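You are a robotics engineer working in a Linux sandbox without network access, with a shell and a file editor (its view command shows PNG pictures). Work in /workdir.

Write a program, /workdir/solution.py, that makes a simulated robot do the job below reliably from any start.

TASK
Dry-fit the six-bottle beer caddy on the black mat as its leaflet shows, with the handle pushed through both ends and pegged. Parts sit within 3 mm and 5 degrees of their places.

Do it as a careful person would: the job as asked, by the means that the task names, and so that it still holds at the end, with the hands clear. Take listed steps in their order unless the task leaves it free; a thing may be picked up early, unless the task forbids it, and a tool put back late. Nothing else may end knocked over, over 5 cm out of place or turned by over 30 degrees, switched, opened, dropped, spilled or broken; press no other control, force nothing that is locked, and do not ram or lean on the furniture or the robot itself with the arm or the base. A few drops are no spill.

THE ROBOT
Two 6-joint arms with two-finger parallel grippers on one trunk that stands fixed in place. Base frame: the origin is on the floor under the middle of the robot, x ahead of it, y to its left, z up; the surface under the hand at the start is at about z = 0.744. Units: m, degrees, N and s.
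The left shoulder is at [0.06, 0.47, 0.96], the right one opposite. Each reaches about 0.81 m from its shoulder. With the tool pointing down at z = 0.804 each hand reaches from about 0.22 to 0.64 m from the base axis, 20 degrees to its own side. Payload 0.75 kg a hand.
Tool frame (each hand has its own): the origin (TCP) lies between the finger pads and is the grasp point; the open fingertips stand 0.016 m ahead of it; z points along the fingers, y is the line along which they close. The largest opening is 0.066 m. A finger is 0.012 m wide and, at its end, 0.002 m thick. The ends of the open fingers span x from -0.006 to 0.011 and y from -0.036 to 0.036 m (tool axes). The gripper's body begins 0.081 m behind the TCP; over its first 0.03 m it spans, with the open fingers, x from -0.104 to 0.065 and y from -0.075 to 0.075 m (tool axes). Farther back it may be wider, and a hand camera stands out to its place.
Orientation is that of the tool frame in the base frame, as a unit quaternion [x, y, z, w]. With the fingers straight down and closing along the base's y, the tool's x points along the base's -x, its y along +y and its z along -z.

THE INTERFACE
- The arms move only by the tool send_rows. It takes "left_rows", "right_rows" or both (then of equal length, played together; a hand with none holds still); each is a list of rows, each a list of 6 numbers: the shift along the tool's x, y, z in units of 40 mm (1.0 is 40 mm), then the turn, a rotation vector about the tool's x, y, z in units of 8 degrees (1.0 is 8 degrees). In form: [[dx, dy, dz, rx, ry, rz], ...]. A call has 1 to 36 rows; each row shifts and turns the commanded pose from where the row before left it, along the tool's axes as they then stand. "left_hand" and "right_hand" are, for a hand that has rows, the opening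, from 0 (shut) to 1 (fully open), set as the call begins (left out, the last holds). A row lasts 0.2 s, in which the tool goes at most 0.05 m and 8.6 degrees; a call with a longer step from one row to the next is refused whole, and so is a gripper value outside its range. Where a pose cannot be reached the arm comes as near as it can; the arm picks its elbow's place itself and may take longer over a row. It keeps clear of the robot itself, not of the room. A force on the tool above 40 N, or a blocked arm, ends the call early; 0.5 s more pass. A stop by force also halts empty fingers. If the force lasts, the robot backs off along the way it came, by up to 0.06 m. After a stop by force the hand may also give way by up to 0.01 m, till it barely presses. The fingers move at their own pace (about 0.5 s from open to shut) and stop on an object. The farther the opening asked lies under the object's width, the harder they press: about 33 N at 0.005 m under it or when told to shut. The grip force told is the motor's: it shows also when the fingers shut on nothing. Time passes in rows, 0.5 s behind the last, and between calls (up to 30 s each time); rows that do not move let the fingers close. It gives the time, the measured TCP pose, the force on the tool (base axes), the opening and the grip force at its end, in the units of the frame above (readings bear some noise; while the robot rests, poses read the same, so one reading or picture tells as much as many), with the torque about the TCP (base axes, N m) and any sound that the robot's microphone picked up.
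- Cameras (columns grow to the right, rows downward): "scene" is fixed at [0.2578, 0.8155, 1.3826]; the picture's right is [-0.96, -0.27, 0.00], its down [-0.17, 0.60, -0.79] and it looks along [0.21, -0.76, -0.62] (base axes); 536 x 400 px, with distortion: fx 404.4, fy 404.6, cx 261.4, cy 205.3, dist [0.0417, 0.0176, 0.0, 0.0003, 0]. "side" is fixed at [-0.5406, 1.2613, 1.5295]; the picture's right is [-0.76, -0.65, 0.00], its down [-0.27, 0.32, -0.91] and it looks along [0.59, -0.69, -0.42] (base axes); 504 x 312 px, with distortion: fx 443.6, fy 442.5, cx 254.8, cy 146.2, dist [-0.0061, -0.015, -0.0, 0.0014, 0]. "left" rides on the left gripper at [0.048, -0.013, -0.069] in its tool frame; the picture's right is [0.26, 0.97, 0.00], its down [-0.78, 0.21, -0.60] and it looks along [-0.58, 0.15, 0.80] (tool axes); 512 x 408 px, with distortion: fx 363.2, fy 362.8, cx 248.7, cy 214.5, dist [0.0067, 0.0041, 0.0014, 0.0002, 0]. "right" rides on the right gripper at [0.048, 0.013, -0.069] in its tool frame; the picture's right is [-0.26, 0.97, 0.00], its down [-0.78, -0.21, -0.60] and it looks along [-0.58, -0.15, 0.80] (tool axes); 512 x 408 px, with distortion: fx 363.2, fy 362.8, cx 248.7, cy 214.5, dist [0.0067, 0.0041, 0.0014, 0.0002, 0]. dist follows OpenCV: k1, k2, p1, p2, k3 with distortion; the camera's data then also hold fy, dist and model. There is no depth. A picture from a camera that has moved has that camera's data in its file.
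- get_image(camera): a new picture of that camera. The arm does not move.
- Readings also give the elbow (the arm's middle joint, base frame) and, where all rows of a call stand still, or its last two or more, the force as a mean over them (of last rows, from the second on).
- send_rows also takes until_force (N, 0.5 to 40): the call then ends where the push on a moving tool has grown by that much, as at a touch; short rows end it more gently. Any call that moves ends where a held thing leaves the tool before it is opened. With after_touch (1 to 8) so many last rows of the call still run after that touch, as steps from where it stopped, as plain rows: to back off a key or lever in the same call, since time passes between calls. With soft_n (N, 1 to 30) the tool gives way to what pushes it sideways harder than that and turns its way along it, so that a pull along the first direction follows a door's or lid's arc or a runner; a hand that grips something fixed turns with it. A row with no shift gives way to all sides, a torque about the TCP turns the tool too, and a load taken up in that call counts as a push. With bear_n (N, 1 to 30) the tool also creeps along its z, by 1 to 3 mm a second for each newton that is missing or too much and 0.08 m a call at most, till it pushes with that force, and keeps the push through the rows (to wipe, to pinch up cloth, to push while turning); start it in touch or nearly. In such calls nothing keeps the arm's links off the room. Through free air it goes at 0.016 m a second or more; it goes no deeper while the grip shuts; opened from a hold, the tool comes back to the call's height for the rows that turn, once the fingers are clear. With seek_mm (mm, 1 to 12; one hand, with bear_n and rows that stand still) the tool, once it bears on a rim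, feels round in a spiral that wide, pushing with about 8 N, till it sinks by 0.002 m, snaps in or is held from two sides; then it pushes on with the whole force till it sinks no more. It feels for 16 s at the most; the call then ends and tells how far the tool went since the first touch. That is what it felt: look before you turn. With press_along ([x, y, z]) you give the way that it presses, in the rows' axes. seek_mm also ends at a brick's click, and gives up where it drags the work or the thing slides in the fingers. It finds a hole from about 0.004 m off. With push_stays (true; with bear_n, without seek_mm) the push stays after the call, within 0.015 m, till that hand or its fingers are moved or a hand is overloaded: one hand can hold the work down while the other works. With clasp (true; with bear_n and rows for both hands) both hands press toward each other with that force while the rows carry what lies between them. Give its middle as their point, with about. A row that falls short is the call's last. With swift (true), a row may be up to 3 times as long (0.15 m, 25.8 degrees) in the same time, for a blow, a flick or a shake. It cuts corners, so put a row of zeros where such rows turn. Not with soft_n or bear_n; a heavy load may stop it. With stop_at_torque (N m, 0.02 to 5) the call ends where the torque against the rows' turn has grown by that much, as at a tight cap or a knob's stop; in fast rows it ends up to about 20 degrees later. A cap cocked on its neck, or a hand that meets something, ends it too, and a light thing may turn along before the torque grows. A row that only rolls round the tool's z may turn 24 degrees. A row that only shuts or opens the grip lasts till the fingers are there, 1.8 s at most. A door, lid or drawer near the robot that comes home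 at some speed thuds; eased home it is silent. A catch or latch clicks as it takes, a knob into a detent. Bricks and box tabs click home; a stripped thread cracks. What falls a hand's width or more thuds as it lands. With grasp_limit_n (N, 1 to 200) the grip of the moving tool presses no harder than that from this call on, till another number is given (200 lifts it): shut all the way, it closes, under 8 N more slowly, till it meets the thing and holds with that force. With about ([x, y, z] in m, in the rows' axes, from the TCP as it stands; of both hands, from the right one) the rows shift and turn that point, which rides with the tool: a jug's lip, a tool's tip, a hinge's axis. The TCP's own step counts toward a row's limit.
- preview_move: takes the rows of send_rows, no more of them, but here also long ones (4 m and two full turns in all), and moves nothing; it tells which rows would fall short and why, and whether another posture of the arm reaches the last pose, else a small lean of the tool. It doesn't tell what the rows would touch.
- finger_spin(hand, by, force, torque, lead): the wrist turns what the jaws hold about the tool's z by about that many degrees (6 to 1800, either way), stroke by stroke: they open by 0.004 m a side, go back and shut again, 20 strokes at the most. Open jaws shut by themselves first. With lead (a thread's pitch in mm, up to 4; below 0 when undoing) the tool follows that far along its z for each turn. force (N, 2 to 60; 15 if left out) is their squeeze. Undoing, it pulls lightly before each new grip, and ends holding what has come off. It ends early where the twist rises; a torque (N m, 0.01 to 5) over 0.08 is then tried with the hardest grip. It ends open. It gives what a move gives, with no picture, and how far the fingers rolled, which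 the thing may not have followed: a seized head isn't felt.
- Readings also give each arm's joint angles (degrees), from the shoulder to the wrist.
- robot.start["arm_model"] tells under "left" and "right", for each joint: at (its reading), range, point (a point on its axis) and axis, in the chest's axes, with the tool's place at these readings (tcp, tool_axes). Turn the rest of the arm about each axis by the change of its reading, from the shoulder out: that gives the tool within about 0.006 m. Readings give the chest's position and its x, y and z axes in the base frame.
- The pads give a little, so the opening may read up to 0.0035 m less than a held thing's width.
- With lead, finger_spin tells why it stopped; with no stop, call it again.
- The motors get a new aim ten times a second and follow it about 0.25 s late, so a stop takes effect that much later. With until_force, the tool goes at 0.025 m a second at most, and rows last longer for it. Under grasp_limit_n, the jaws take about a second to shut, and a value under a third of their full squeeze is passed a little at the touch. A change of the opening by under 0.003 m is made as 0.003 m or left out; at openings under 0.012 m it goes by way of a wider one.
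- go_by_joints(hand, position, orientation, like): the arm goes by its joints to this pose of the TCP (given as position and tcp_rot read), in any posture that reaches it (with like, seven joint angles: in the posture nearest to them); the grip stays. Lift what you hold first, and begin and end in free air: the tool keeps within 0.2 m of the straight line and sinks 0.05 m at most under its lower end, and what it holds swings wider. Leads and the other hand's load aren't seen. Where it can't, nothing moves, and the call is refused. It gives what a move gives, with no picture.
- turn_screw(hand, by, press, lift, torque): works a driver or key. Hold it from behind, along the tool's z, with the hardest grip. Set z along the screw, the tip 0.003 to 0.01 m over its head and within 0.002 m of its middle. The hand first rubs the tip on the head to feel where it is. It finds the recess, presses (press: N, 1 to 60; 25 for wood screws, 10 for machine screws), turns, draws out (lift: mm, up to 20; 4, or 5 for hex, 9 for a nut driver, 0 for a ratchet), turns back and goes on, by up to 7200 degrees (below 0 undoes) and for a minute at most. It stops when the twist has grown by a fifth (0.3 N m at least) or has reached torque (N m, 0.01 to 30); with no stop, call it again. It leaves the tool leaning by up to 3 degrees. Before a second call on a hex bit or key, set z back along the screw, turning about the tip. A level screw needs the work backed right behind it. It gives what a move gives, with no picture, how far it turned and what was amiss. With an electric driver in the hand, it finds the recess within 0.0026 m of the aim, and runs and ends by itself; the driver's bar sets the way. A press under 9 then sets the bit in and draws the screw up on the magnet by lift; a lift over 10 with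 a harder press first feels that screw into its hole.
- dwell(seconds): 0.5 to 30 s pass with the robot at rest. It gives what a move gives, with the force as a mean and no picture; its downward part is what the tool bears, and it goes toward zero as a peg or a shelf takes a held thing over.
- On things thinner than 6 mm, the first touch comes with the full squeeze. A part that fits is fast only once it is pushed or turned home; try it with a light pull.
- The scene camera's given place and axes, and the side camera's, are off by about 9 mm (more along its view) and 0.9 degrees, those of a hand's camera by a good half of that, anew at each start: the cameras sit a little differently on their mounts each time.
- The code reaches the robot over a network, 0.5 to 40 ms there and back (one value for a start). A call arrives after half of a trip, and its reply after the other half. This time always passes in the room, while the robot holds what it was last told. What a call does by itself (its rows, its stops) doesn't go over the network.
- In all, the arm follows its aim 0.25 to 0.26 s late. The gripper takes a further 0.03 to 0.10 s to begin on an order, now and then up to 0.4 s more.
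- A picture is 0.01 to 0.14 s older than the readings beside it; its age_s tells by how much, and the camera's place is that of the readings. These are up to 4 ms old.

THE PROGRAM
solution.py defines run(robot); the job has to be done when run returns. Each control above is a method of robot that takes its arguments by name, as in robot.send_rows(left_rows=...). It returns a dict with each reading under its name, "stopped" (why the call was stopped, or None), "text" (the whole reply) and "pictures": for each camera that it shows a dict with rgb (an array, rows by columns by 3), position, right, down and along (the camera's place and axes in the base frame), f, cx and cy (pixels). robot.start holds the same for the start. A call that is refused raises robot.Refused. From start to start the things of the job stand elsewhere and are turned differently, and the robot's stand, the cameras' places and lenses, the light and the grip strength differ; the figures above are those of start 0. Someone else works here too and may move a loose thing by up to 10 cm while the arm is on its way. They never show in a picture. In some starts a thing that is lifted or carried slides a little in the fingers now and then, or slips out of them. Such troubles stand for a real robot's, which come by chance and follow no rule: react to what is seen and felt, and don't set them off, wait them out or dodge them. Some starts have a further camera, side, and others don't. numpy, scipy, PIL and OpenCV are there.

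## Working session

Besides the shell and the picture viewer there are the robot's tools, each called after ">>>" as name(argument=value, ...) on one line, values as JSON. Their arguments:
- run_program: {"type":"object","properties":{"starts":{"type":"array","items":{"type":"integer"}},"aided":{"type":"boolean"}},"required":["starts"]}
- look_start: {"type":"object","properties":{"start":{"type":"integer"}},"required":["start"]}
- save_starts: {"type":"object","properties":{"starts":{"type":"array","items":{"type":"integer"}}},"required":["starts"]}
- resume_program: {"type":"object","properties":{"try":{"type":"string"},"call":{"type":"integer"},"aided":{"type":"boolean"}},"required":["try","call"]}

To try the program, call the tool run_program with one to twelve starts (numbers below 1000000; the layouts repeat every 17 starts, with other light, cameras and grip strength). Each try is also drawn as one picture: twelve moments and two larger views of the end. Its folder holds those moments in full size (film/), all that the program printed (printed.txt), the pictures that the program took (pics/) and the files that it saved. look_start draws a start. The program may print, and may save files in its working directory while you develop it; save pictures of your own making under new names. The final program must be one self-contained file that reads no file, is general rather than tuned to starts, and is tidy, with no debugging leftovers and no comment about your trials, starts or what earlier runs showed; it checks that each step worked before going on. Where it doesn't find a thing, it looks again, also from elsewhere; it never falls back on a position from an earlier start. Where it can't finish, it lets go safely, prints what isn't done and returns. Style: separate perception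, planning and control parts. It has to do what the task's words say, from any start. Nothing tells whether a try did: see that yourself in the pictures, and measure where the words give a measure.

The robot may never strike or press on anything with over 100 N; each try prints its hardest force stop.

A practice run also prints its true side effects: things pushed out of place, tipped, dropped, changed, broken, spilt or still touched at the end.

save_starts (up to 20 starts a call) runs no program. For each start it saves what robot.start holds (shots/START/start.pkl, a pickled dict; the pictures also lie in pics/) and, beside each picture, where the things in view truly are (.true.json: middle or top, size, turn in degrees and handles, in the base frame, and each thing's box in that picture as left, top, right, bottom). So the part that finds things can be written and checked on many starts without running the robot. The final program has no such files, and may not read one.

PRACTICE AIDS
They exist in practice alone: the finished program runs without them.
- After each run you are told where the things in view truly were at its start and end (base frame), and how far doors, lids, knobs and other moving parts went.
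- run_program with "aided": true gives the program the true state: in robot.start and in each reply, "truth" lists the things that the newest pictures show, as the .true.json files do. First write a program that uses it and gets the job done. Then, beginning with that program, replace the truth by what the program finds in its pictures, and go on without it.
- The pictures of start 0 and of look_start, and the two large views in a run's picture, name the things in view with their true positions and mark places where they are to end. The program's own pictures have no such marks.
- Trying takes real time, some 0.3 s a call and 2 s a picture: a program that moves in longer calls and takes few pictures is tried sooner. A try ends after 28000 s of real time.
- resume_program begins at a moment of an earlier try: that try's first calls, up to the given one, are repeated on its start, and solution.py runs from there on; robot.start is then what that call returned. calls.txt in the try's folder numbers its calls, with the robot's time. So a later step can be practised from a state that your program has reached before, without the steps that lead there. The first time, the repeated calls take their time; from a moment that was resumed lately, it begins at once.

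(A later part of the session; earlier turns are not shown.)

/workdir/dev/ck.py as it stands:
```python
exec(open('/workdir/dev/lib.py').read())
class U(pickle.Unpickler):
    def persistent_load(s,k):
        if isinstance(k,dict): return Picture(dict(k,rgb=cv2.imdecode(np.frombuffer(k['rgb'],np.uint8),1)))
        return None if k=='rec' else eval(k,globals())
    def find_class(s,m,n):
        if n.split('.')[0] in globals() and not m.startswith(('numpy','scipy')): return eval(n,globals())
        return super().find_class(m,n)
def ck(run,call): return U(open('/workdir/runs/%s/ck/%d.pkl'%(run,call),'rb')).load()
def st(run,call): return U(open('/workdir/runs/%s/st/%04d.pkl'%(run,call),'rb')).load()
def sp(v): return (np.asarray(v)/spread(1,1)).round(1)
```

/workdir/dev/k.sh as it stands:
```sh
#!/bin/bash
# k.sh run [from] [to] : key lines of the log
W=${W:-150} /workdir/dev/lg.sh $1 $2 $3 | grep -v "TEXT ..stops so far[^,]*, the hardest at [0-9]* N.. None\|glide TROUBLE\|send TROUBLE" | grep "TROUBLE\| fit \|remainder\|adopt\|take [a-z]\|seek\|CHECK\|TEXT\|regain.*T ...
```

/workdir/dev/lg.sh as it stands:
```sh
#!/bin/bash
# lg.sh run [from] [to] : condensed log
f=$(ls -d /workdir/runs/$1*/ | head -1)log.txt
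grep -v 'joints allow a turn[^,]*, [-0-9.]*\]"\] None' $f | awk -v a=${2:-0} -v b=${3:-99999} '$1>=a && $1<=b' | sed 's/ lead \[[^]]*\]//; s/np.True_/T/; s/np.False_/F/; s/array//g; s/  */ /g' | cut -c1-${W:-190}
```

```bash
cd /workdir; cat src/d_belief.py; cat src/k_drive.py
```

```text
# ---------------------------------------------------------------- perception: what is believed, and how surely

def spread(place, turn):
    """Standard deviations of a small step from those of its shift (mm) and turn (degrees)."""
    return np.r_[np.broadcast_to(place, 3) * MM, np.broadcast_to(turn, 3) * DEG]


class Belief:
    """One Kalman filter over the errors of everything that is estimated."""

    def __init__(self):
        self.cov = np.zeros((0, 0))
        self.members = []

    def add(self, member, deviations):
        first = len(self.cov)
        self.cov = np.pad(self.cov, (0, len(deviations)))
        slot = slice(first, len(self.cov))
        self.cov[slot, slot] = np.diag(np.square(deviations))
        self.members.append(member)
        return slot

    def correct(self, step):
        for member in self.members:
            member.correct(step[member.slot])

    def save(self):
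        return self.cov.copy(), [member.value.copy() for member in self.members]

    def restore(self, saved):
        self.cov = saved[0].copy()
        for member, value in zip(self.members, saved[1]):
            member.value = value.copy()

    def gain(self, rows, weights):
        """The columns that the rows touch, and the matrix that turns their weighted sum into a correction."""
        used = np.flatnonzero(np.any(rows != 0, 0))
        info = (rows[:, used].T * weights) @ rows[:, used]
        return used, info, self.cov[:, used] @ np.linalg.inv(np.eye(len(used)) + info @ self.cov[np.ix_(used, used)])

    def narrowed(self, rows, weights):
        """The covariance after measurements with these rows and weights."""
        used, info, gain = self.gain(rows, weights)
        cov = self.cov - gain @ info @ self.cov[used]
        return (cov + cov.T) / 2

    def measure(self, rows, misses, deviations):
        weights = 1 / np.square(deviations)
        used, _, gain = self.gain(rows, weights)
        self.correct(gain @ (rows[:, used].T @ (weights * misses)))
        self.cov = self.narrowed(rows, weights)


class Lens:
    """The errors of a camera's focal length (as a share) and of its centre (pixels)."""

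    def __init__(self, belief):
        self.value = np.zeros(3)
        self.slot = belief.add(self, [0.008, 2.0, 2.0])

    def correct(self, step):
        self.value = self.value + step


class Frame:
    """Something rigid. Its value is its pose in its parent's axes."""

    def __init__(self, belief, parent, value, deviations):
        self.belief, self.parent, self.value = belief, parent, value
        self.slot = belief.add(self, deviations)

    def correct(self, step):
        self.value = self.value @ twist(step)

    @property
    def pose(self):
        return self.value if self.parent is None else self.parent.pose @ self.value

    def motion(self):
        """How each error moves this frame: rows of shift and turn about the base's origin."""
        out = np.zeros((6, len(self.belief.cov))) if self.parent is None else self.parent.motion()
        out[:, self.slot] = adjoint(self.pose)
        return out

    def against(self, other, at):
        """How each error moves this frame against another, in the axes of the pose 'at'."""
        return adjoint(inv(at)) @ (self.motion() - other.motion())

    def doubt(self, other, at=None):
        """Standard deviations of this frame's place and turn against another."""
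        rows = self.against(other, self.pose if at is None else at)
        return np.sqrt(np.abs(np.sum(rows @ self.belief.cov * rows, 1)))

    def attach(self, parent):
        """From now on this frame moves with another parent."""
        change = np.eye(len(self.belief.cov))
        change[self.slot] = self.against(parent, self.pose)
        self.belief.cov = change @ self.belief.cov @ change.T
        self.parent, self.value = parent, inv(parent.pose) @ self.pose

    def relabel(self, turn):
        """Gives the frame other axes."""
        change = np.eye(len(self.belief.cov))
        change[self.slot, self.slot] = adjoint(inv(turn))
        self.belief.cov, self.value = change @ self.belief.cov @ change.T, self.value @ turn

    def disturb(self, deviations, at=None):
        """Adds doubt, given in the axes of the pose 'at'."""
        carry = np.eye(6) if at is None else adjoint(inv(self.pose) @ at)
        self.belief.cov[self.slot, self.slot] += carry * np.square(deviations) @ carry.T

    def reset(self, pose, deviations):
        """Forgets what was known: the frame is at about this pose."""
        self.value = inv(self.parent.pose) @ pose
        self.belief.cov[self.slot] = self.belief.cov[:, self.slot] = 0
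        self.disturb(deviations)

    def constrain(self, other, at, misses, deviations):
        """Takes in that this frame has to move by the misses against another, where the deviation is finite."""
        known = np.isfinite(deviations)
        self.belief.measure(self.against(other, at)[known], np.asarray(misses)[known], deviations[known])


class Body(Frame):
    """A solid in the scene. A part also has a kind."""

    rest = None  # its pose on the bench in its rack, or when it was last taken up
    bored = 0.0  # for the handle: how far pictures have borne out which of its faces have the bores

    def __init__(self, belief, parent, value, deviations, shape, kind=None):
        super().__init__(belief, parent, value, deviations)
        self.shape, self.kind = shape, kind
        self.lost = self.sought = False
        self.trust = np.zeros(2)  # how far pictures have lately borne out its pose, and its place along its length; 1 is enough
        self.place = None  # where it belongs, in the floor's axes, once it is fitted

    @property
    def root(self):
        """The frame with which this one stands or moves."""
        if self.kind is FLOOR or isinstance(self.parent, Hand):
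            return self
        return self.parent

    @property
    def boxes(self):
        return self.shape.boxes.at(self.pose)

    @property
    def may_slide(self):
        return self.kind is HANDLE or (self.place is None and self.shape.radius > 0.1)

    @property
    def sureness(self):
        return self.trust.min() if self.may_slide else self.trust[0]

    @property
    def rolled(self):
        """Whether pictures show the bores on the other two faces."""
        return self.bored < -0.5

    def confine(self):
        """The joints keep a fitted part near its place."""
        off = local(self.place, self.value[:3, 3])
        off = off * [self.kind not in SLIDING, 1, off[2] < 0]
        self.value = moved(self.value, self.place[:3, :3] @ (np.clip(off, -1.8 * MM, 1.8 * MM) - off))

    def play(self):
        """How a part may have shifted unseen, and the pose in whose axes that is told."""
        if isinstance(self.parent, Hand):
            return spread((6, 0.7, 6), (1.3, 6, 1.3)), self.parent.pose @ frame(place=PAD)
        if self.place is not None and self.kind is not FLOOR:
            return spread((5 if self.kind in SLIDING else 1.5, 1, 3), (7 if self.kind is LONG else 2.5, 1, 0.7)), self.pose
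        along, lean = 8 if self.kind is FLOOR else max(200 * self.shape.radius, 8), 3 if self.kind in BOARDS else 0.3
        return spread((along, 8, 0.5), (lean, 0.3, 4)), frame(rz(heading(self.pose)), self.pose[:3, 3])


class Hand(Frame):
    """A tool frame. Its value is a wobble on top of the joints' readings, offsets and give under load."""

    WOBBLE, PLAY = spread(0.7, 0.12), np.array([0.12, 0.15, 0.15, 0.25, 0.25, 0.25]) * DEG

    class Joints:
        def __init__(self, belief, linkage):
            self.belief, self.linkage, self.value = belief, linkage, np.zeros(18)
            self.slot = belief.add(self, np.r_[np.array([0.8, 1.0, 1.2, 2, 2, 2]) * DEG, Hand.PLAY,
                                               np.array([0, 0.1, 0.15, 0.5, 0.5, 0.5]) * DEG])
            self.read = np.zeros(6)

        def correct(self, step):
            self.value = self.value + step

        def mix(self, read):
            return np.hstack([np.eye(6), np.eye(6), np.diag(self.linkage.loads(read))])

        def true(self, read):
            return read + self.mix(read) @ self.value

        def state(self):
            key = (self.read.tobytes(), self.value.tobytes())
            if getattr(self, "key", None) != key:
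                q = self.true(self.read)
                self.key, self.known = key, (q, self.linkage.tool(q), self.linkage.screws(q) @ self.mix(self.read))
            return self.known

        @property
        def pose(self):
            return self.state()[1]

        def motion(self):
            out = np.zeros((6, len(self.belief.cov)))
            out[:, self.slot] = self.state()[2]
            return out

    def __init__(self, belief, name):
        self.name, self.linkage = name, Linkage(name)
        super().__init__(belief, Hand.Joints(belief, self.linkage), np.eye(4), self.WOBBLE)
        self.opening = FULL_OPEN

    @property
    def q(self):
        """The joint angles that the arm truly has."""
        return self.parent.state()[0]

    def reading_for(self, q):
        """What the joints read when the tool is truly where the angles q put it."""
        q = self.linkage.joints(self.linkage.tool(q) @ inv(self.value))
        return q - (self.parent.true(q) - q)

    def follow(self, reply):
        """Takes in a reading; the tool's pose tells the joint angles more finely than they are given."""
        read = np.delete(reply[self.name + "_joint angles"], 2) * DEG
        tool = self.linkage.tool(read)
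        told = frame(Rotation.from_quat(reply[self.name + "_tcp_rot"]).as_matrix(), reply[self.name + "_position"])
        rows = np.vstack([adjoint(inv(tool)) @ self.linkage.screws(read) / spread(0.06, 0.035)[:, None], np.eye(6) / (0.03 * DEG)])
        read = read + np.linalg.lstsq(rows, np.r_[gap(tool, told) / spread(0.06, 0.035), np.zeros(6)], rcond=None)[0]
        self.opening = max(reply[self.name + "_gripper_width"], 0)
        self.move(read)

    def move(self, read):
        """The farther the arm moves, the less its old wobble tells."""
        kept = np.exp(-max(norm(read - self.parent.read) - 0.15 * DEG, 0) / 0.6)
        self.parent.read = read
        play = np.arange(6, 12) + self.parent.slot.start
        index, cov = np.r_[play, self.slot], self.belief.cov
        cov[index] *= kept
        cov[:, index] *= kept
        cov[index, index] += (1 - kept ** 2) * np.r_[self.PLAY, self.WOBBLE] ** 2
        self.parent.value[6:12] *= kept
        self.value = blend(np.eye(4), self.value, kept)

    def boxes(self):
        return Boxes.join([self.linkage.hand(self.opening).at(self.pose), self.linkage.links(self.q)])

    def fingers(self):
        return [(shape, self.pose @ shift(y=side * self.opening / 2)) for side, shape in FINGERS.items()]


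class Camera(Frame):
    def __init__(self, belief, parent, value):
        super().__init__(belief, parent, value, spread((6, 6, 10), 0.7) if parent is None else spread((3, 3, 8), 0.55))
        self.lens = Lens(belief)


class World:
    """The robot, the bench and the parts, as far as they are known."""

    def __init__(self, start):
        self.belief = Belief()
        self.hands = {name: Hand(self.belief, name) for name in HANDS}
        self.follow(start)
        self.cameras, self.pictures = {}, {name: Picture(data) for name, data in start["pictures"].items()}
        for name, picture in self.pictures.items():
            hand = self.hands.get(name)
            self.cameras[name] = Camera(self.belief, hand, inv(hand.pose) @ picture.told if hand else picture.told)
        self.bench, self.bodies, self.searching = None, [], False

    def follow(self, reply):
        for hand in self.hands.values():
            hand.follow(reply)

    def furnish(self, bench):
        """Expects the racks, and the parts in them, on a bench at about this pose."""
        self.bench = Frame(self.belief, None, bench, spread((10, 10, 3), (0.15, 0.15, 1)))
        self.mat = Body(self.belief, self.bench, shift(x=0.7 * MM), spread((0.7, 0.7, 0.2), (0.02, 0.02, 0.2)), MAT)
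        self.bodies = [Body(self.belief, self.bench, np.eye(4), spread((1, 1, 0.3), 0.05), shape) for shape in RACKS]
        self.bodies.append(self.mat)
        for kind, pose, play in RACKED:
            part = Body(self.belief, self.bench, pose, spread(0.3, 0.2), kind.shape, kind)
            part.disturb(spread((*play[:2], 0), (0, 0, play[2])))
            part.rest = pose if kind in BOARDS else None
            self.bodies.append(part)
        for _ in PEG.places:
            self.bodies.append(Body(self.belief, self.bench, np.eye(4), spread(1, 1), PEG.shape, PEG))
            self.bodies[-1].lost = True
        self.floor = self.parts(FLOOR)[0]
        self.floor.place = np.eye(4)

    def parts(self, kind=None):
        return [body for body in self.bodies if body.kind and kind in (None, body.kind)]

    def fitted(self, kind=None):
        return [part for part in self.parts(kind) if part.place is not None]

    def loose(self, kind=None):
        return [part for part in self.parts(kind) if part.place is None and part.parent is self.bench]

    def vacant(self, kind):
        return [place for place in kind.places if not any(part.place is place for part in self.parts(kind))]

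    def misfit(self, part, place, point=(0, 0, 0)):
        """The step from a place to a part, taken at a point of the part, and the twin of the part that is nearest."""
        errors = inv(self.floor.pose @ place) @ part.pose @ part.kind.twins
        nearest = np.argmin(norm(rotvec(errors)))
        return np.r_[apply(errors[nearest], point) - point, rotvec(errors[nearest])], part.kind.twins[nearest]

    def adopt(self, part, place):
        """Counts a part as fitted if it sits in a place, and otherwise as loose. The joints hold it along and across."""
        step, twin = self.misfit(part, place)
        along, pitch = {HANDLE: (3.5, 2.5), PEG: (20, 10)}.get(part.kind, (5, 2.5))
        sits = not part.lost and np.all(np.abs(step) < spread((along, 3.5, 2.8), (10, pitch, 10)))
        if part.place is not None and not sits:
            part.trust[:] = 0
        part.attach(self.floor if sits else self.bench)
        part.place = place if sits else None
        if sits:
            part.relabel(twin)
        return sits

    def lose(self, part):
        part.attach(self.bench)
        part.lost, part.place, part.trust[:], part.bored = True, np.eye(4) if part is self.floor else None, 0, 0.0

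    def present(self):
        return [body for body in self.bodies if not body.lost]

    def family(self, body):
        return [each for each in self.present() if body in (each, each.parent)]

    def held(self, hand):
        return next((body for body in self.bodies if body.parent is hand), None)

    def other(self, hand):
        return next(each for each in self.hands.values() if each is not hand)

    def idle(self):
        return [hand for hand in self.hands.values() if not self.held(hand)]

    def possible(self, part, leeway):
        """Whether a part can be where it is thought to be, without sinking into its joints or into other things."""
        if part is self.floor or isinstance(part.parent, Hand):
            return True
        if part.place is not None:
            return part.value[2, 3] > part.place[2, 3] - 2.8 * MM
        others = [each.boxes for each in self.present() if each is not part]
        return part.shape.core.at(part.pose).clearance(Boxes.join([TABLE.at(self.bench.pose), *others]), 0) > -leeway

    def slack(self, body):
        """How much room a body is given beyond its outline."""
        return 4 * MM if body.kind is PEG and body.parent is self.bench else 0.0


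# ---------------------------------------------------------------- control: moving the soft arms

class Lead:
    """How far each joint's command has to run ahead of the joint, learnt as the arm moves.

    Its terms: friction against the joint's way, sag under the arm's weight and under the load, a bias, and a local rest."""

    LOCAL = np.array([0.05, 0.15, 0.15, 0.12, 0.12, 0.1]) * DEG
    NOISE = np.array([0.06, 0.12, 0.15, 0.08, 0.15, 0.08]) * DEG

    def __init__(self, linkage):
        self.linkage = linkage
        self.value = np.array([[0.15, 0, 0, 0], [0.81, -0.1, -0.25, -0.27], [0.4, -0.05, -0.3, -0.09],
                               [0.13, -0.69, -1.5, 0], [0.12, -0.25, -1, -0.1], [0.1, 0, -1.5, 0]]) * DEG
        doubt = np.array([[0.07, 0, 0, 0.08], [0.2, 0.04, 0.15, 0.2], [0.15, 0.06, 0.2, 0.2],
                          [0.07, 0.3, 1, 0.15], [0.07, 0.25, 0.7, 0.15], [0.07, 0, 1, 0.15]]) * DEG
        self.value = np.c_[self.value, np.zeros(6)]
        self.cov = np.array([np.diag(np.square(row)) for row in np.c_[doubt, self.LOCAL]])
        self.way, self.q = np.zeros(6), np.zeros(6)
        self.load = (0.0, np.zeros(3))  # its weight, and its centre in the tool's axes

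    def kept(self, q):
        return np.exp(-norm(q - self.q) / 0.7)

    def terms(self, q, way):
        centre = apply(self.linkage.tool(q), self.load[1])
        load = -self.load[0] * np.r_[EZ, np.cross(centre, EZ)] @ self.linkage.screws(q)
        return np.c_[way, self.linkage.loads(q), load, np.ones(6), np.full(6, self.kept(q))]

    def at(self, q, way):
        return np.sum(self.terms(q, way) * self.value, 1)

    def learn(self, q, way, lead, joints):
        kept, self.q = self.kept(q), q
        self.value[:, -1] *= kept
        self.cov[:, -1] *= kept
        self.cov[:, :, -1] *= kept
        self.cov[:, -1, -1] += (1 - kept ** 2) * self.LOCAL ** 2
        for j, terms in zip(np.flatnonzero(joints), self.terms(q, way)[joints]):
            gain = self.cov[j] @ terms / (terms @ self.cov[j] @ terms + self.NOISE[j] ** 2)
            self.value[j] += gain * np.clip(lead[j] - terms @ self.value[j], -0.7 * DEG, 0.7 * DEG)
            self.cov[j] -= np.outer(gain, terms @ self.cov[j])

    def insist(self, lags):
        """Joints that have stuck get more lead."""
        self.value[:, -1] += np.clip(0.7 * lags, -0.3 * DEG, 0.3 * DEG)


class Drive:
    """Moves one arm so that its tool truly gets to where it is sent."""

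    def __init__(self, robot, world, hand):
        self.robot, self.world, self.hand, self.linkage = robot, world, hand, hand.linkage
        self.lead = Lead(hand.linkage)
        self.aim = self.linkage.tool(hand.parent.read)
        self.shut = False
        self.drift = np.inf  # how many calls ago the commanded pose was set outright

    def sync(self):
        """Sets the commanded pose outright, since rows only tell changes to it."""
        read = self.hand.parent.read
        if np.isinf(self.drift):
            self.lead.way = np.zeros(6)
            self.aim = self.linkage.tool(read + self.lead.at(read, self.lead.way))
        with suppress(self.robot.Refused):
            reply = self.robot.go_by_joints(hand=self.hand.name, position=self.aim[:3, 3].tolist(),
                                            orientation=Rotation.from_matrix(self.aim[:3, :3]).as_quat().tolist(),
                                            like=np.insert(read / DEG, 2, 0).tolist())
            self.world.follow(reply)
            self.drift = np.inf if reply["stopped"] else 0

    def send(self, aims, opening=None, **options):
        """Plays rows through commanded poses."""
        rows = []
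        for aim in aims:
            step = gap(self.aim, aim)
            count = int(max(norm(step[:3]) / 0.049, norm(step[3:]) / (8.5 * DEG))) + 1
            for k in range(count):
                pose = blend(self.aim, aim, 1 / (count - k))
                rows.append((gap(self.aim, pose) / spread(40, 8)).tolist())
                self.aim = pose
        if opening is not None:
            self.shut = opening == 0
            options[self.hand.name + "_hand"] = float(np.clip(opening / FULL_OPEN, 0, 1))
        for first in range(0, len(rows), 36):
            reply = self.robot.send_rows(**{self.hand.name + "_rows": rows[first:first + 36]}, **options)
            self.world.follow(reply)
            self.drift += 1
            stopped = reply["stopped"] or ("out of reach" in reply["text"] and "a row was out of reach")
            if reply["stopped"]:
                self.world.floor.disturb(spread((6, 6, 0), (0, 0, 2.5)))
            if stopped:
                self.drift = np.inf
                self.sync()
            for hand in self.world.hands.values():
                part = self.world.held(hand)
                if part and hand.opening < EMPTY:
                    self.world.lose(part)
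                    raise Trouble(f"the {part.kind.name} slipped out of the {hand.name} hand")
            if stopped:
                raise Trouble(f"the {self.hand.name} arm was stopped: {stopped}")

    def play(self, path, opening=None, free=True):
        """Leads the joints through true angles, one set for each row."""
        part = self.world.held(self.hand)
        self.lead.load = (part.kind.weight, apply(part.value, part.kind.centre)) if part and part.kind is not FLOOR else (0.0, np.zeros(3))
        begin = last = self.hand.parent.read
        command, way, aims = self.linkage.joints(self.aim), self.lead.way, []
        travelled = np.zeros(6)
        for q in path:
            read = self.hand.reading_for(q)
            moving = np.abs(read - last) > np.where(np.sign(read - last) == way, 0.02, 0.06) * DEG
            turned = moving & (np.sign(read - last) != way)
            travelled = np.where(turned, 0, travelled) + np.abs(read - last) * moving
            way, last = np.where(moving, np.sign(read - last), way), np.where(moving, read, last)
            command = np.where(moving, read + self.lead.at(read, way), command)
            aims.append(self.linkage.tool(command))
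        self.lead.way = way
        self.send(aims, opening)
        read = self.hand.parent.read
        if free and np.isfinite(self.drift):
            asked, stuck = travelled > 0.04 * DEG, np.abs(read - begin) < 0.04 * DEG
            self.lead.learn(read, way, command - read, asked & ~stuck)
            self.lead.insist(np.where(asked & stuck, last - read, 0))

    def travel(self, space, corners, opening=None):
        """Goes through free air along a route; back again if a load catches on something and pries the fingers apart."""
        if np.isinf(self.drift) or (self.drift > (30 if space.load else 5) and space.clearance(self.hand.q) >= 0.6 * space.SAFE):
            self.sync()
        width = self.hand.opening
        self.play(space.paced(corners), opening)
        if space.load and self.hand.opening > width + 4 * MM:
            self.play(space.paced(corners[::-1]))
            raise Trouble(f"what the {self.hand.name} hand carries has caught on something")
        self.expect(gap(self.hand.pose, self.linkage.tool(corners[-1])), 30 * MM)

    def expect(self, miss, limit):
        """A hand that is farther than the limit from where it was sent is no longer commanded as it is thought to be."""
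        if norm(miss[:3]) > limit:
            self.drift = np.inf
            raise Trouble(f"the {self.hand.name} hand is not where it was sent")

    def glide(self, poses, pace=8 * MM, opening=None, free=True):
        """Goes in straight lines through tool poses, by so much in each row."""
        line, last = [], self.hand.pose
        for pose in poses:
            step = gap(last, pose)
            count = int(max(norm(step[:3]), norm(step[3:]) * 0.2) / pace) + 1
            line += [blend(last, pose, (k + 1) / count) for k in range(count)]
            last = pose
        self.play(self.linkage.joints(np.array(line + line[-1:])), opening, free)

    def settle(self, pose, at, tolerance, tries=4):
        """Trims the tool to a pose, within a tolerance at the pose 'at'. Shoulder and elbow turn back only if they must."""
        for left in range(tries, -1, -1):
            miss = gap(np.eye(4), inv(at) @ pose @ inv(self.hand.pose) @ at) / tolerance
            self.expect(miss * tolerance, (14 if left else 9) * MM)
            if np.abs(miss).max() < 1 or not left:
                return
            rows = adjoint(inv(at)) @ self.linkage.screws(self.hand.q) / tolerance[:, None]
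            choices = []
            for stiff in ((), (1,), (2,), (1, 2)):
                ease = np.where(np.isin(np.arange(6), stiff), 1e-4, 0.7) * DEG
                step = np.linalg.solve(rows.T @ rows + np.diag(ease ** -2), rows.T @ miss)
                back = (step * self.lead.way < -0.01 * DEG)[1:3]
                choices.append((np.abs(rows @ step - miss).max() + 0.6 * back.sum(), step))
            self.play([self.linkage.joints(self.hand.pose) + min(choices, key=lambda choice: choice[0])[1]] * 2)

    def relax(self):
        """Takes the command back to where the arm is, so that it presses on nothing."""
        read, self.lead.way = self.hand.parent.read, np.zeros(6)
        self.send([self.linkage.tool(read + self.lead.at(read, self.lead.way))] * 2)

    def grip(self, opening):
        self.send([self.aim], opening)

    def clasp(self, squeeze):
        self.send([self.aim], 0, grasp_limit_n=squeeze)
        if squeeze < FULL_SQUEEZE:  # the fingers shut more slowly
            self.send([self.aim] * 5)
```

```bash
cd /workdir; cat dev/t_lean.py; cat dev/t_pose.py; cat dev/t_j.py; W=170 dev/k.sh 061_start198 150 215 | head -90
```

```text
exec(open('/workdir/dev/ck.py').read())
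import re
for r in sorted(glob.glob('/workdir/runs/0[4-9]*_start*')):
    R=os.path.basename(r)
    if not os.path.exists(r+'/log.txt'): continue
    L=open(r+'/log.txt').read().split('\n')
    i=[k for k,l in enumerate(L) if 'CHECKPOINT 5 ' in l];j=[k for k,l in enumerate(L) if 'CHECKPOINT 6 ' in l]
    if not i: continue
    part=L[i[0]:j[0] if j else None];out=[]
    for l in part:
        m=re.match(r'\s*(\d+)\s+\d+\s+remainder -> (\S+) of (\S+)',l)
        if m:
            try: w=st(R,int(m.group(1)))[0]
            except FileNotFoundError: continue
            lg=w.parts(LONG)[0];d=w.misfit(lg,LONG.places[0])[0]
            out.append('%.0f°(%s/%s)'%(d[3]/DEG,m.group(2),m.group(3)[:-2]))
    a=[l for l in L[:i[0]] if "adopt -> ('long_divider0', " in l]
    print(R,a and re.findall(r'[-\d.]+',a[-1].split('[')[1])[3],' '.join(out[:9]))
exec(open('/workdir/dev/ck.py').read())
R=sys.argv[1];a,b=map(int,sys.argv[2:4])
for f in sorted(glob.glob('/workdir/runs/%s/st/*.pkl'%R)):
    n=int(os.path.basename(f)[:4])
    if not a<=n<=b: continue
    w,name,pic,recent=st(R,n)
    s=Sighting(w,name,pic);s.absorb();s.review(recent)
    L=w.parts(LONG)[0];h=[p for p in w.parts(SHORT) if isinstance(p.parent,Hand)]
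    print(n,name,'floor',sp(gap(w.mat.pose@ON_MAT,w.floor.pose))[[0,1,5]],'long',sp(w.misfit(L,LONG.places[0])[0]),'short',h and sp(w.misfit(h[0],min(SHORT.places,key=lambda pl:norm(w.misfit(h[0],pl)[0][:3])),(0,0,0.035))[0]))
exec(open('/workdir/dev/ck.py').read())
R=sys.argv[1];a,b=map(int,sys.argv[2:4])
f=open('/workdir/runs/%s/joints.pkl'%R,'rb');last={}
while True:
    try: n,h,aims,read,way,*_=pickle.load(f)
    except EOFError: break
    if a<=n<=b:
        L=Linkage(h);t=L.tool(read);c=L.tool(aims[-1])
        if h in last: print(n,h,'moved',((t[:3,3]-last[h][0][:3,3])/MM).round(1),(rotvec(t@inv(last[h][0]))/DEG).round(1),'aim moved',((c[:3,3]-last[h][1][:3,3])/MM).round(1),'way',way.astype(int))
        last[h]=(t,c)
168 fit -> (([ 0.2, 0.8, 0.4, -3.6, -0.1, -0.2]), 'floor', ([ 0.5, -1.3, 0.6, 0.2, -0. , -4.2]))
168 adopt -> ('long_divider0', T, ([ 0.2, 0.8, 0.4, -3.6, -0.1, -0.2]))
168 CHECKPOINT 5 short divider 168
168 take short_divider0 right c[-57. 0. 61.] tilt 52 head -0 q[ 36. 23. 137. -130. 38. -20.] cost 0.1
175 fit short_divider0 f0.0 right c[-58. 0. 59.] tilt 52 head -5 q[ 52. 38. 98. -80. 42. -60.] cost 0.9
185 rem -0.2 a 0.7 off [-0.6 -0.4 -0.2 -0.1 -0. -0.2]
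194 regain -> ('long_divider0', True)
205 rem 7.9 a 0.9 off [-0.5 -0.7 7.9 -0. -1. -0.3]
213 regain -> ('long_divider0', True)
213 regain -> ('end_panel1', True)
213 regain -> ('floor0', True)
```

```bash
cd /workdir; W=190 dev/lg.sh 061_start198 140 206 | head -100; python3 dev/t_pose.py 061_start198 150 205
```

```text
 143 215 settle -> [ 0.2 1.7 0.7 1. 0. -0.2]
 144 216 look -> left floor0 1279/0.60 end_panel1 1513/0.41 long_divider0 1187/0.62 red_slat0 350/0.66 red_slat1 278/0.68 top_rail0 226/0.42 peg0 238/0.65 | inhand [-0.1 0.1 2.6 -0.5 -0.1 0.
 144 216 settle [-0. 1.2 0.8 1. 0.1 -0.1]
 146 217 settle -> [ 0.5 -0.4 -0.5 1. -0.2 0.1]
 147 218 regain -> ('end_panel0', False)
 147 218 look -> left floor0 1347/0.61 end_panel1 1493/0.42 long_divider0 1200/0.61 red_slat0 350/0.62 red_slat1 278/0.64 top_rail0 225/0.32 peg0 238/0.64 | inhand [-0.2 0.1 2.6 -0.4 -0.2 0.
 147 218 settle [ 0.1 -0.2 -0.5 1.1 -0.1 0.1]
 147 218 settle -> [ 0.1 -0.2 -0.5 1.1 -0.1 0.1]
 147 218 line_up -> doubt 0.45
 147 218 stroke 
 148 221 glide -> right err [ 0.2 -0.1 0.9] 0.2 F [-16. -12. -0.] w 4.8
 149 223 look -> left floor0 984/0.53 end_panel1 1591/0.44 long_divider0 793/0.51 red_slat0 351/0.60 red_slat1 278/0.67 top_rail0 214/0.34 peg0 238/0.64 | inhand [-0.3 0.1 2.4 -0.5 -0.4 -0.2
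 149 223 remainder -> 0.7 of 5.0 astray 1.5 off [ 0.5 1.5 0.5 0.3 -0.3 -0.3]
 149 223 stroke -> True
 150 223 grip -> right F [-2. -1. 0.] w 12.8
 151 224 glide -> right err [-0.2 1.9 -0.2] 0.4 F [-18. -14. 0.] w 12.8
 152 225 grip -> right F [-4. -2. -0.] w 28.0
 153 226 look -> left floor0 974/0.50 end_panel1 1583/0.39 long_divider0 776/0.52 red_slat0 350/0.71 red_slat1 278/0.71 top_rail0 215/0.35 peg0 239/0.68
 154 226 grip -> right F [-3. -3. 0.] w 12.8
 155 227 glide -> right err [ 0.1 -0. 0.7] 0.2 F [-15. -10. 2.] w 12.8
 156 227 grip -> right F [-4. -3. 0.] w 28.0
 157 228 look -> left floor0 981/0.48 end_panel1 1533/0.43 long_divider0 768/0.56 red_slat0 351/0.68 red_slat1 279/0.72 top_rail0 215/0.33 peg0 239/0.68
 158 229 grip -> right F [-4. -1. -0.] w 12.8
 159 229 glide -> right err [ 0.2 -1.7 -5.1] 0.4 F [13. 8. -4.] w 12.8
 160 229 grip -> right F [-1. -1. 0.] w 28.0
 161 230 look -> left floor0 976/0.51 end_panel1 1535/0.43 long_divider0 720/0.59 red_slat0 351/0.70 red_slat1 279/0.67 top_rail0 215/0.33 peg0 239/0.65
 162 230 grip -> right F [-1. -2. 1.] w 12.8
 163 231 glide -> right err [-2.3 1.5 -4.3] 0.5 F [18. 13. -6.] w 12.8
 164 231 grip -> right F [-2. -1. 0.] w 28.0
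 165 232 look -> left floor0 871/0.57 end_panel1 1536/0.42 long_divider0 722/0.54 red_slat0 351/0.68 red_slat1 279/0.68 top_rail0 215/0.24 peg0 239/0.64
 166 232 grip -> right F [-2. -2. -0.] w 34.0
 167 233 glide -> right err [0.7 0.7 0.3] 0.3 F [ 8. 6. -6.] w 34.0
 168 234 look -> left floor0 989/0.49 end_panel1 1536/0.47 long_divider0 1034/0.58 red_slat0 351/0.67 red_slat1 268/0.68 top_rail0 227/0.39 peg0 239/0.65
 168 234 fit -> (([ 0.2, 0.8, 0.4, -3.6, -0.1, -0.2]), 'floor', ([ 0.5, -1.3, 0.6, 0.2, -0. , -4.2]))
 168 234 adopt -> ('long_divider0', T, ([ 0.2, 0.8, 0.4, -3.6, -0.1, -0.2]))
 168 234 CHECKPOINT 5 short divider 168
 168 234 plan -> [('right', 0.1)]
 168 234 take short_divider0 right c[-57. 0. 61.] tilt 52 head -0 q[ 36. 23. 137. -130. 38. -20.] cost 0.1
 169 236 travel -> 4 corners q[ 46. 6. 148. -111. 38. -32.] right err [0.7 1.7 1.8] 0.3 F [ 3. 8. -8.] w 66.0
 170 237 look -> right floor0 680/0.65 end_panel0 568/0.57 short_divider0 550/0.45 short_divider1 342/0.68 top_rail0 241/0.43 top_rail1 422/0.67
 171 237 glide -> right err [-0.8 0.4 -0.9] 0.2 F [-5. -3. 6.] w 34.0
 172 238 look -> right floor0 564/0.65 end_panel0 258/0.53 short_divider0 717/0.58 short_divider1 128/0.74
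 173 239 glide -> right err [-0.6 0.4 -0.9] 0.1 F [-6. -2. 5.] w 34.0
 173 239 settle [ 1. 0.4 -0.1 0. -0. -0. ]
 173 239 settle -> [ 1. 0.4 -0.1 0. -0. -0. ]
 174 239 take -> [-1.6 -0. 0.5 0. -0. -0. ]
 175 240 glide -> right err [-0.7 -1.7 -1.9] 0.2 F [ 5. 5. -10.] w 4.8
 175 240 plan -> [('right', 0.9)]
 175 240 fit short_divider0 fitting 0.0 right c[-58. 0. 59.] tilt 52 head -5 q[ 52. 38. 98. -80. 42. -60.] cost 0.9
 176 242 travel -> 3 corners q[ 20. -22. 108. 0. 80. 20.] left err [-1.3 -0.8 3.1] 0.4 F [ 8. -4. 5.] w 66.0
 179 246 travel -> 5 corners q[ 52. 26. 96. -66. 46. -79.] right err [ 0.2 -0.4 0.8] 0.4 F [-7. -9. 1.] w 4.8
 179 246 line_up 
 179 247 best -> left promise 1.20
 180 248 travel -> 2 corners q[ 39. 34. 99. 136. 43. -14.] left err [ 2. -0.7 -1.5] 0.4 F [-10. 9. 3.] w 66.0
 181 249 look -> left floor0 776/0.41 end_panel0 965/0.55 end_panel1 1526/0.54 long_divider0 596/0.53 short_divider0 859/0.68 short_divider1 136/0.50 top_rail0 202/0.52 | inhand [-2. -0.1 -0
 182 250 glide -> right err [-0.3 0.2 -2.2] 0.2 F [-2. -4. 2.] w 4.8
 183 251 look -> left floor0 766/0.41 end_panel0 514/0.61 end_panel1 1515/0.53 long_divider0 489/0.56 short_divider0 773/0.68 top_rail0 202/0.54 | inhand [-2. -0.1 0. -0.2 -0.4 0.5]
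 183 251 settle [0.3 0.1 2.2 0.1 0.1 0. ]
 183 251 settle -> [0.3 0.1 2.2 0.1 0.1 0. ]
 183 251 line_up -> doubt 0.69
 183 251 stroke 
 184 252 glide -> right err [-0. -0. -0.4] 0.1 F [0. 1. 4.] w 4.8
 185 253 look -> left floor0 694/0.46 end_panel0 478/0.59 end_panel1 1516/0.52 long_divider0 452/0.59 short_divider0 734/0.69 top_rail0 177/0.51 | inhand [-2.1 -0.1 -0.2 0. -0.4 0.6]
 185 253 remainder -> -0.2 of 4.0 astray 0.7 off [-0.6 -0.4 -0.2 -0.1 -0. -0.2]
 185 253 stroke -> True
 185 253 line_up 
 185 254 best -> left promise 0.77
 186 256 travel -> 3 corners q[ 39. 49. 35. 35. 54. 114.] left err [ 0.5 0.5 -1.4] 0.2 F [-23. 18. -6.] w 66.0
 187 257 look -> left floor0 527/0.62 end_panel0 814/0.53 end_panel1 1449/0.49 long_divider0 756/0.51 short_divider0 679/0.74 top_rail0 97/0.50 top_rail1 105/0.35 | inhand [-2. -0. -0.1 0.2 
 188 257 glide -> right err [-1.6 -0.1 0.1] 0.3 F [-1. 1. 4.] w 4.8
 189 258 look -> left floor0 574/0.56 end_panel0 986/0.50 end_panel1 1449/0.50 long_divider0 664/0.40 short_divider0 597/0.63 top_rail0 85/0.47 | inhand [-2. 0. -0. 0.2 -0.4 0.4]
 189 258 settle [ 1.9 0.2 -0.5 0.3 -0. 0.1]
 193 260 settle -> [ 0.5 0.8 2.2 0.4 -0.2 -0.1]
 194 261 regain -> ('long_divider0', True)
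 194 261 look -> left floor0 529/0.59 end_panel0 973/0.51 end_panel1 1450/0.50 long_divider0 779/0.44 short_divider0 586/0.65 top_rail0 72/0.51 | inhand [-2. -0. 0. 0.2 -0.4 0.4]
 194 261 settle [ 4.4 2.2 7.9 0.4 -0.2 -0.1]
 198 265 settle -> [-0.7 0.7 0.5 -1. 0.5 -0.2]
 199 265 look -> left floor0 542/0.61 end_panel0 889/0.50 end_panel1 1443/0.49 long_divider0 788/0.56 short_divider0 599/0.66 top_rail0 72/0.46 | inhand [-2. -0. 0. 0.3 -0.4 0.4]
 199 265 settle [-0.3 1. 0.8 -0.9 0.5 -0.2]
 202 267 settle -> [ 0.2 0.7 0.4 -0.9 0.6 -0.6]
 202 267 line_up -> doubt 0.93
 202 267 stroke 
 204 272 glide -> right err [ 2.1 -0.5 5.5] 0.6 F [-6. -7. 4.] w 4.8
 205 273 look -> left floor0 533/0.55 end_panel0 909/0.54 end_panel1 1415/0.50 long_divider0 806/0.51 short_divider0 590/0.67 top_rail0 72/0.52 | inhand [-1.8 0. 0.1 0.6 -0.8 0.6]
 205 273 remainder -> 7.9 of 5.0 astray 0.9 off [-0.5 -0.7 7.9 -0. -1. -0.3]
 205 273 stroke -> False
 206 274 glide -> right err [ 1. -0.5 1.3] 0.3 F [ 2. 1. -7.] w 4.8
 206 274 line_up 
 206 274 best -> left promise 0.75
153 left floor [ 0.3 -1.2 -4.3] long [ 0.1  0.4  0.1  8.  -0.1  0. ] short []
157 left floor [ 0.3 -1.2 -4.3] long [ 0.3  0.4 -0.3 -4.4 -0.2 -0.3] short []
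161 left floor [ 0.3 -1.2 -4.3] long [ 0.1  0.4 -0.4 -4.7 -0.1 -0.3] short []
165 left floor [ 0.3 -1.2 -4.3] long [-1.2 -1.7  1.8 -3.3  0.3  0.5] short []
168 left floor [ 0.5 -1.3 -4.2] long [ 0.2  0.8  0.4 -3.6 -0.1 -0.2] short []
170 right floor [ 0.3 -1.4 -4.3] long [ 0.3  0.8  0.4 -3.6 -0.1 -0.1] short []
172 right floor [ 0.3 -1.3 -4.3] long [ 0.3  0.8  0.4 -3.5 -0.1 -0.1] short []
181 left floor [ 0.2 -1.3 -4.3] long [ 0.4  0.7  0.2 -3.7 -0.1 -0.1] short [  5.7  -1.3 101.4  -0.3  -0.5   0.3]
183 left floor [ 0.2 -1.2 -4.3] long [ 0.4  0.5  0.2 -3.8 -0.1 -0.1] short [ 2.8 -0.2 73.  -0.1 -0.1 -0. ]
185 left floor [-0.  -1.  -4.3] long [ 0.4  0.5  0.2 -4.8 -0.2 -0.2] short [ 3.2 -0.6 61.9 -0.1 -0.  -0.2]
187 left floor [-0.1 -1.1 -4.3] long [ 0.2  0.2  0.3 -5.  -0.1 -0. ] short [ 2.9 -0.9 60.9 -0.2  0.  -0.4]
189 left floor [-0.1 -1.1 -4.3] long [ 0.3  0.2  0.1 -5.4 -0.1 -0. ] short [ 2.1 -0.2 39.5 -0.3  0.  -0.1]
194 left floor [-0.1 -1.1 -4.3] long [ -1.1  -0.6   6.8 -11.9  -0.    0.1] short [ 3.6 -0.9 37.  -0.4  0.2  0.1]
199 left floor [-0.1 -1.  -4.3] long [ -1.1  -0.5   6.6 -12.   -0.1   0.1] short [ 8.  -0.5 43.9  0.9 -0.5  0.2]
205 left floor [-0.3 -1.  -4.2] long [ -1.2  -0.3   6.  -16.5  -0.1   0.1] short [10.4  0.6 37.2 -0.  -1.  -0.3]
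```

```bash
cd /workdir; python3 dev/t_j.py 061_start198 183 205; python3 dev/t_lean.py 2>/dev/null | tail -42
```

```text
188 right moved [ -0.5  -0.5 -22.6] [-0.2  0.1  0.3] aim moved [  1.1  -0.4 -23.2] way [-1  1  1 -1 -1  1]
190 right moved [ 1.2 -1.1 -0.7] [ 0.   0.1 -0. ] aim moved [ 1.2 -0.9  0.1] way [-1  1  1 -1 -1  1]
191 right moved [ 0.   0.3 -1.7] [-0.2  0.1  0.2] aim moved [0.4 0.2 0.1] way [-1  1  1 -1 -1  1]
192 right moved [ 0.3 -0.1 -0.1] [ 0. -0.  0.] aim moved [0.5 0.1 0.6] way [-1  1  1 -1 -1  1]
193 right moved [0.1 0.  0. ] [0. 0. 0.] aim moved [0.2 0.2 0.2] way [-1  1  1 -1 -1  1]
195 right moved [ 4.7 -1.1  5.4] [ 0.6 -1.   0.5] aim moved [ 4.4  1.1 17.8] way [-1 -1  1 -1 -1  1]
196 right moved [-0.3 -0.  -0.1] [ 0.2  0.1 -0.1] aim moved [-1.1  2.1  0.8] way [ 1 -1  1  1 -1  1]
197 right moved [-0.2 -0.   0.6] [ 0.1  0.1 -0.1] aim moved [-0.6  0.7  1. ] way [ 1 -1  1  1 -1  1]
198 right moved [0.2 0.5 0.7] [ 0.5 -0.2 -0.1] aim moved [-0.5  1.6  0.4] way [ 1 -1  1  1 -1  1]
200 right moved [1.  0.8 1.7] [ 0.1 -0.4  0.3] aim moved [0.3 0.8 0.9] way [ 1 -1  1 -1 -1 -1]
201 right moved [-1.4 -0.9 -1.3] [-0.1  0.3 -0. ] aim moved [-2.3 -1.7 -3.2] way [ 1 -1  1  1 -1 -1]
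202 right moved [-0.2  0.  -0.2] [-0.  -0.1  0.1] aim moved [0.2 1.2 0.2] way [ 1 -1  1 -1 -1 -1]
204 right moved [ 3.2  1.9 -7.3] [-0.6  0.1 -0.7] aim moved [  4.    2.1 -20.7] way [-1  1 -1 -1 -1  1]
040_start136 0. -0°(2.9/4) 1°(3.2/3) 0°(31.5/3) -3°(5.3/3) -0°(2.8/3) -0°(14.8/3) -0°(5.8/3) 14°(0.3/4) 10°(5.7/3)
040_start137 0.6 0°(-2.0/4) 1°(-0.8/3) 1°(0.5/3)
040_start145 -0.8 0°(0.4/4) -0°(4.1/3) 0°(4.6/3) -0°(2.5/3) -0°(0.9/3)
040_start150 -0.5 -0°(0.4/4) 0°(-3.0/3) 3°(0.7/3)
040_start151 0.6 0°(-2.9/4) 0°(3.5/3) 5°(5.4/3) 13°(4.2/3) 13°(1.6/3) 10°(12.9/3) -3°(-0.8/3)
041_start136 1.1 -0°(-0.8/4) 1°(3.0/3) -0°(1.4/3)
041_start141 0.5 0°(0.6/4) 1°(-1.4/3) -0°(0.2/3)
041_start156 0.7 -0°(0.9/4) 0°(2.7/3) -0°(1.1/3)
041_start157 0. 1°(-1.2/4) 0°(2.7/3) -2°(25.6/3) -12°(1.3/3) -15°(0.7/3)
041_start159 0.2 1°(-0.2/4) 1°(1.0/3) 1°(2.7/3)
041_start161 -0. 0°(-0.7/4) 0°(1.9/3) 0°(24.5/3) -12°(1.3/3) -15°(2.8/3)
042_start128 0.4 0°(0.3/4) 0°(0.2/5) 0°(25.2/30)
042_start136 -0. -0°(-0.5/4) -2°(-2.9/5) -2°(23.4/30)
042_start157 0. 1°(1.4/4) 1°(9.8/5) 1°(-1.7/5) -0°(25.7/30)
042_start161 -0.2 0°(0.0/4) 1°(-1.6/5) 3°(25.0/30)
047_start159 0.6 1°(3.6/4) 1°(3.8/5) 0°(1.3/30)
047_start171 -2.1 -3°(-2.7/4) -1°(6.9/5) 1°(9.2/5) 0°(1.7/5) -1°(1.5/30)
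047_start172 -0.3 -0°(0.9/4) 1°(8.2/5) 1°(8.2/5) 3°(-0.8/5) 4°(0.3/30)
047_start174 0.7 1°(0.3/4) 0°(4.8/5) -2°(0.8/30)
047_start175 -1. 1°(1.2/4) 1°(-0.0/5) 1°(0.5/30)
047_start178 0.8 0°(0.2/4) 0°(8.3/5) -0°(8.3/5) 0°(8.8/5) 0°(1.5/5) -4°(0.7/30)
052_start179 0.2 0°(1.6/4) 0°(3.6/5) 0°(19.2/30)
052_start181 0.3 
052_start182 0.7 -0°(1.4/4) -0°(0.8/5) 0°(0.3/30)
052_start183 -2.2 -3°(-5.0/4) 1°(0.3/5) 4°(1.3/30)
052_start184 -0.2 -0°(0.1/4) -0°(0.2/5) 1°(1.6/30)
052_start185 0.1 0°(0.4/4) 0°(1.4/5) 1°(0.4/30)
058_start181 0.2 0°(0.2/4) 1°(-0.7/5) 1°(1.4/30)
058_start189 0.7 0°(-0.4/4) 0°(1.3/5) -1°(1.7/30)
058_start190 1.2 0°(-1.2/4) 0°(2.9/5) -0°(0.6/30)
058_start191 0.7 -0°(-2.3/4) -0°(-2.2/5) -1°(0.0/30)
058_start192 0. 0°(5.8/4) 0°(0.1/4) 0°(-0.7/5) -0°(1.5/30)
058_start193 0.7 -0°(-2.2/4) 0°(1.5/5) -1°(23.8/30)
061_start194 -1.7 
061_start195 0.2 0°(-0.2/4) 0°(0.7/5) 0°(0.9/30)
061_start196 0.2 0°(-0.5/4) 0°(1.7/5) -0°(0.8/30)
061_start197 -2.2 -3°(3.1/4) -0°(8.3/5) 1°(8.5/5) -1°(0.7/5) 1°(0.9/30)
061_start198 -3.6 -4°(-0.2/4) -12°(7.9/5) -22°(6.0/5) -24°(10.4/5) -46°(17.2/5)
061_start199 0.3 0°(-3.9/4) 0°(1.1/5) -1°(23.7/30)
061_start200 -2.5 -2°(-1.0/4) -3°(0.5/5) -3°(0.6/30)
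061_start201 0. -0°(-0.8/4) -0°(1.1/5) -0°(2.1/30)
```

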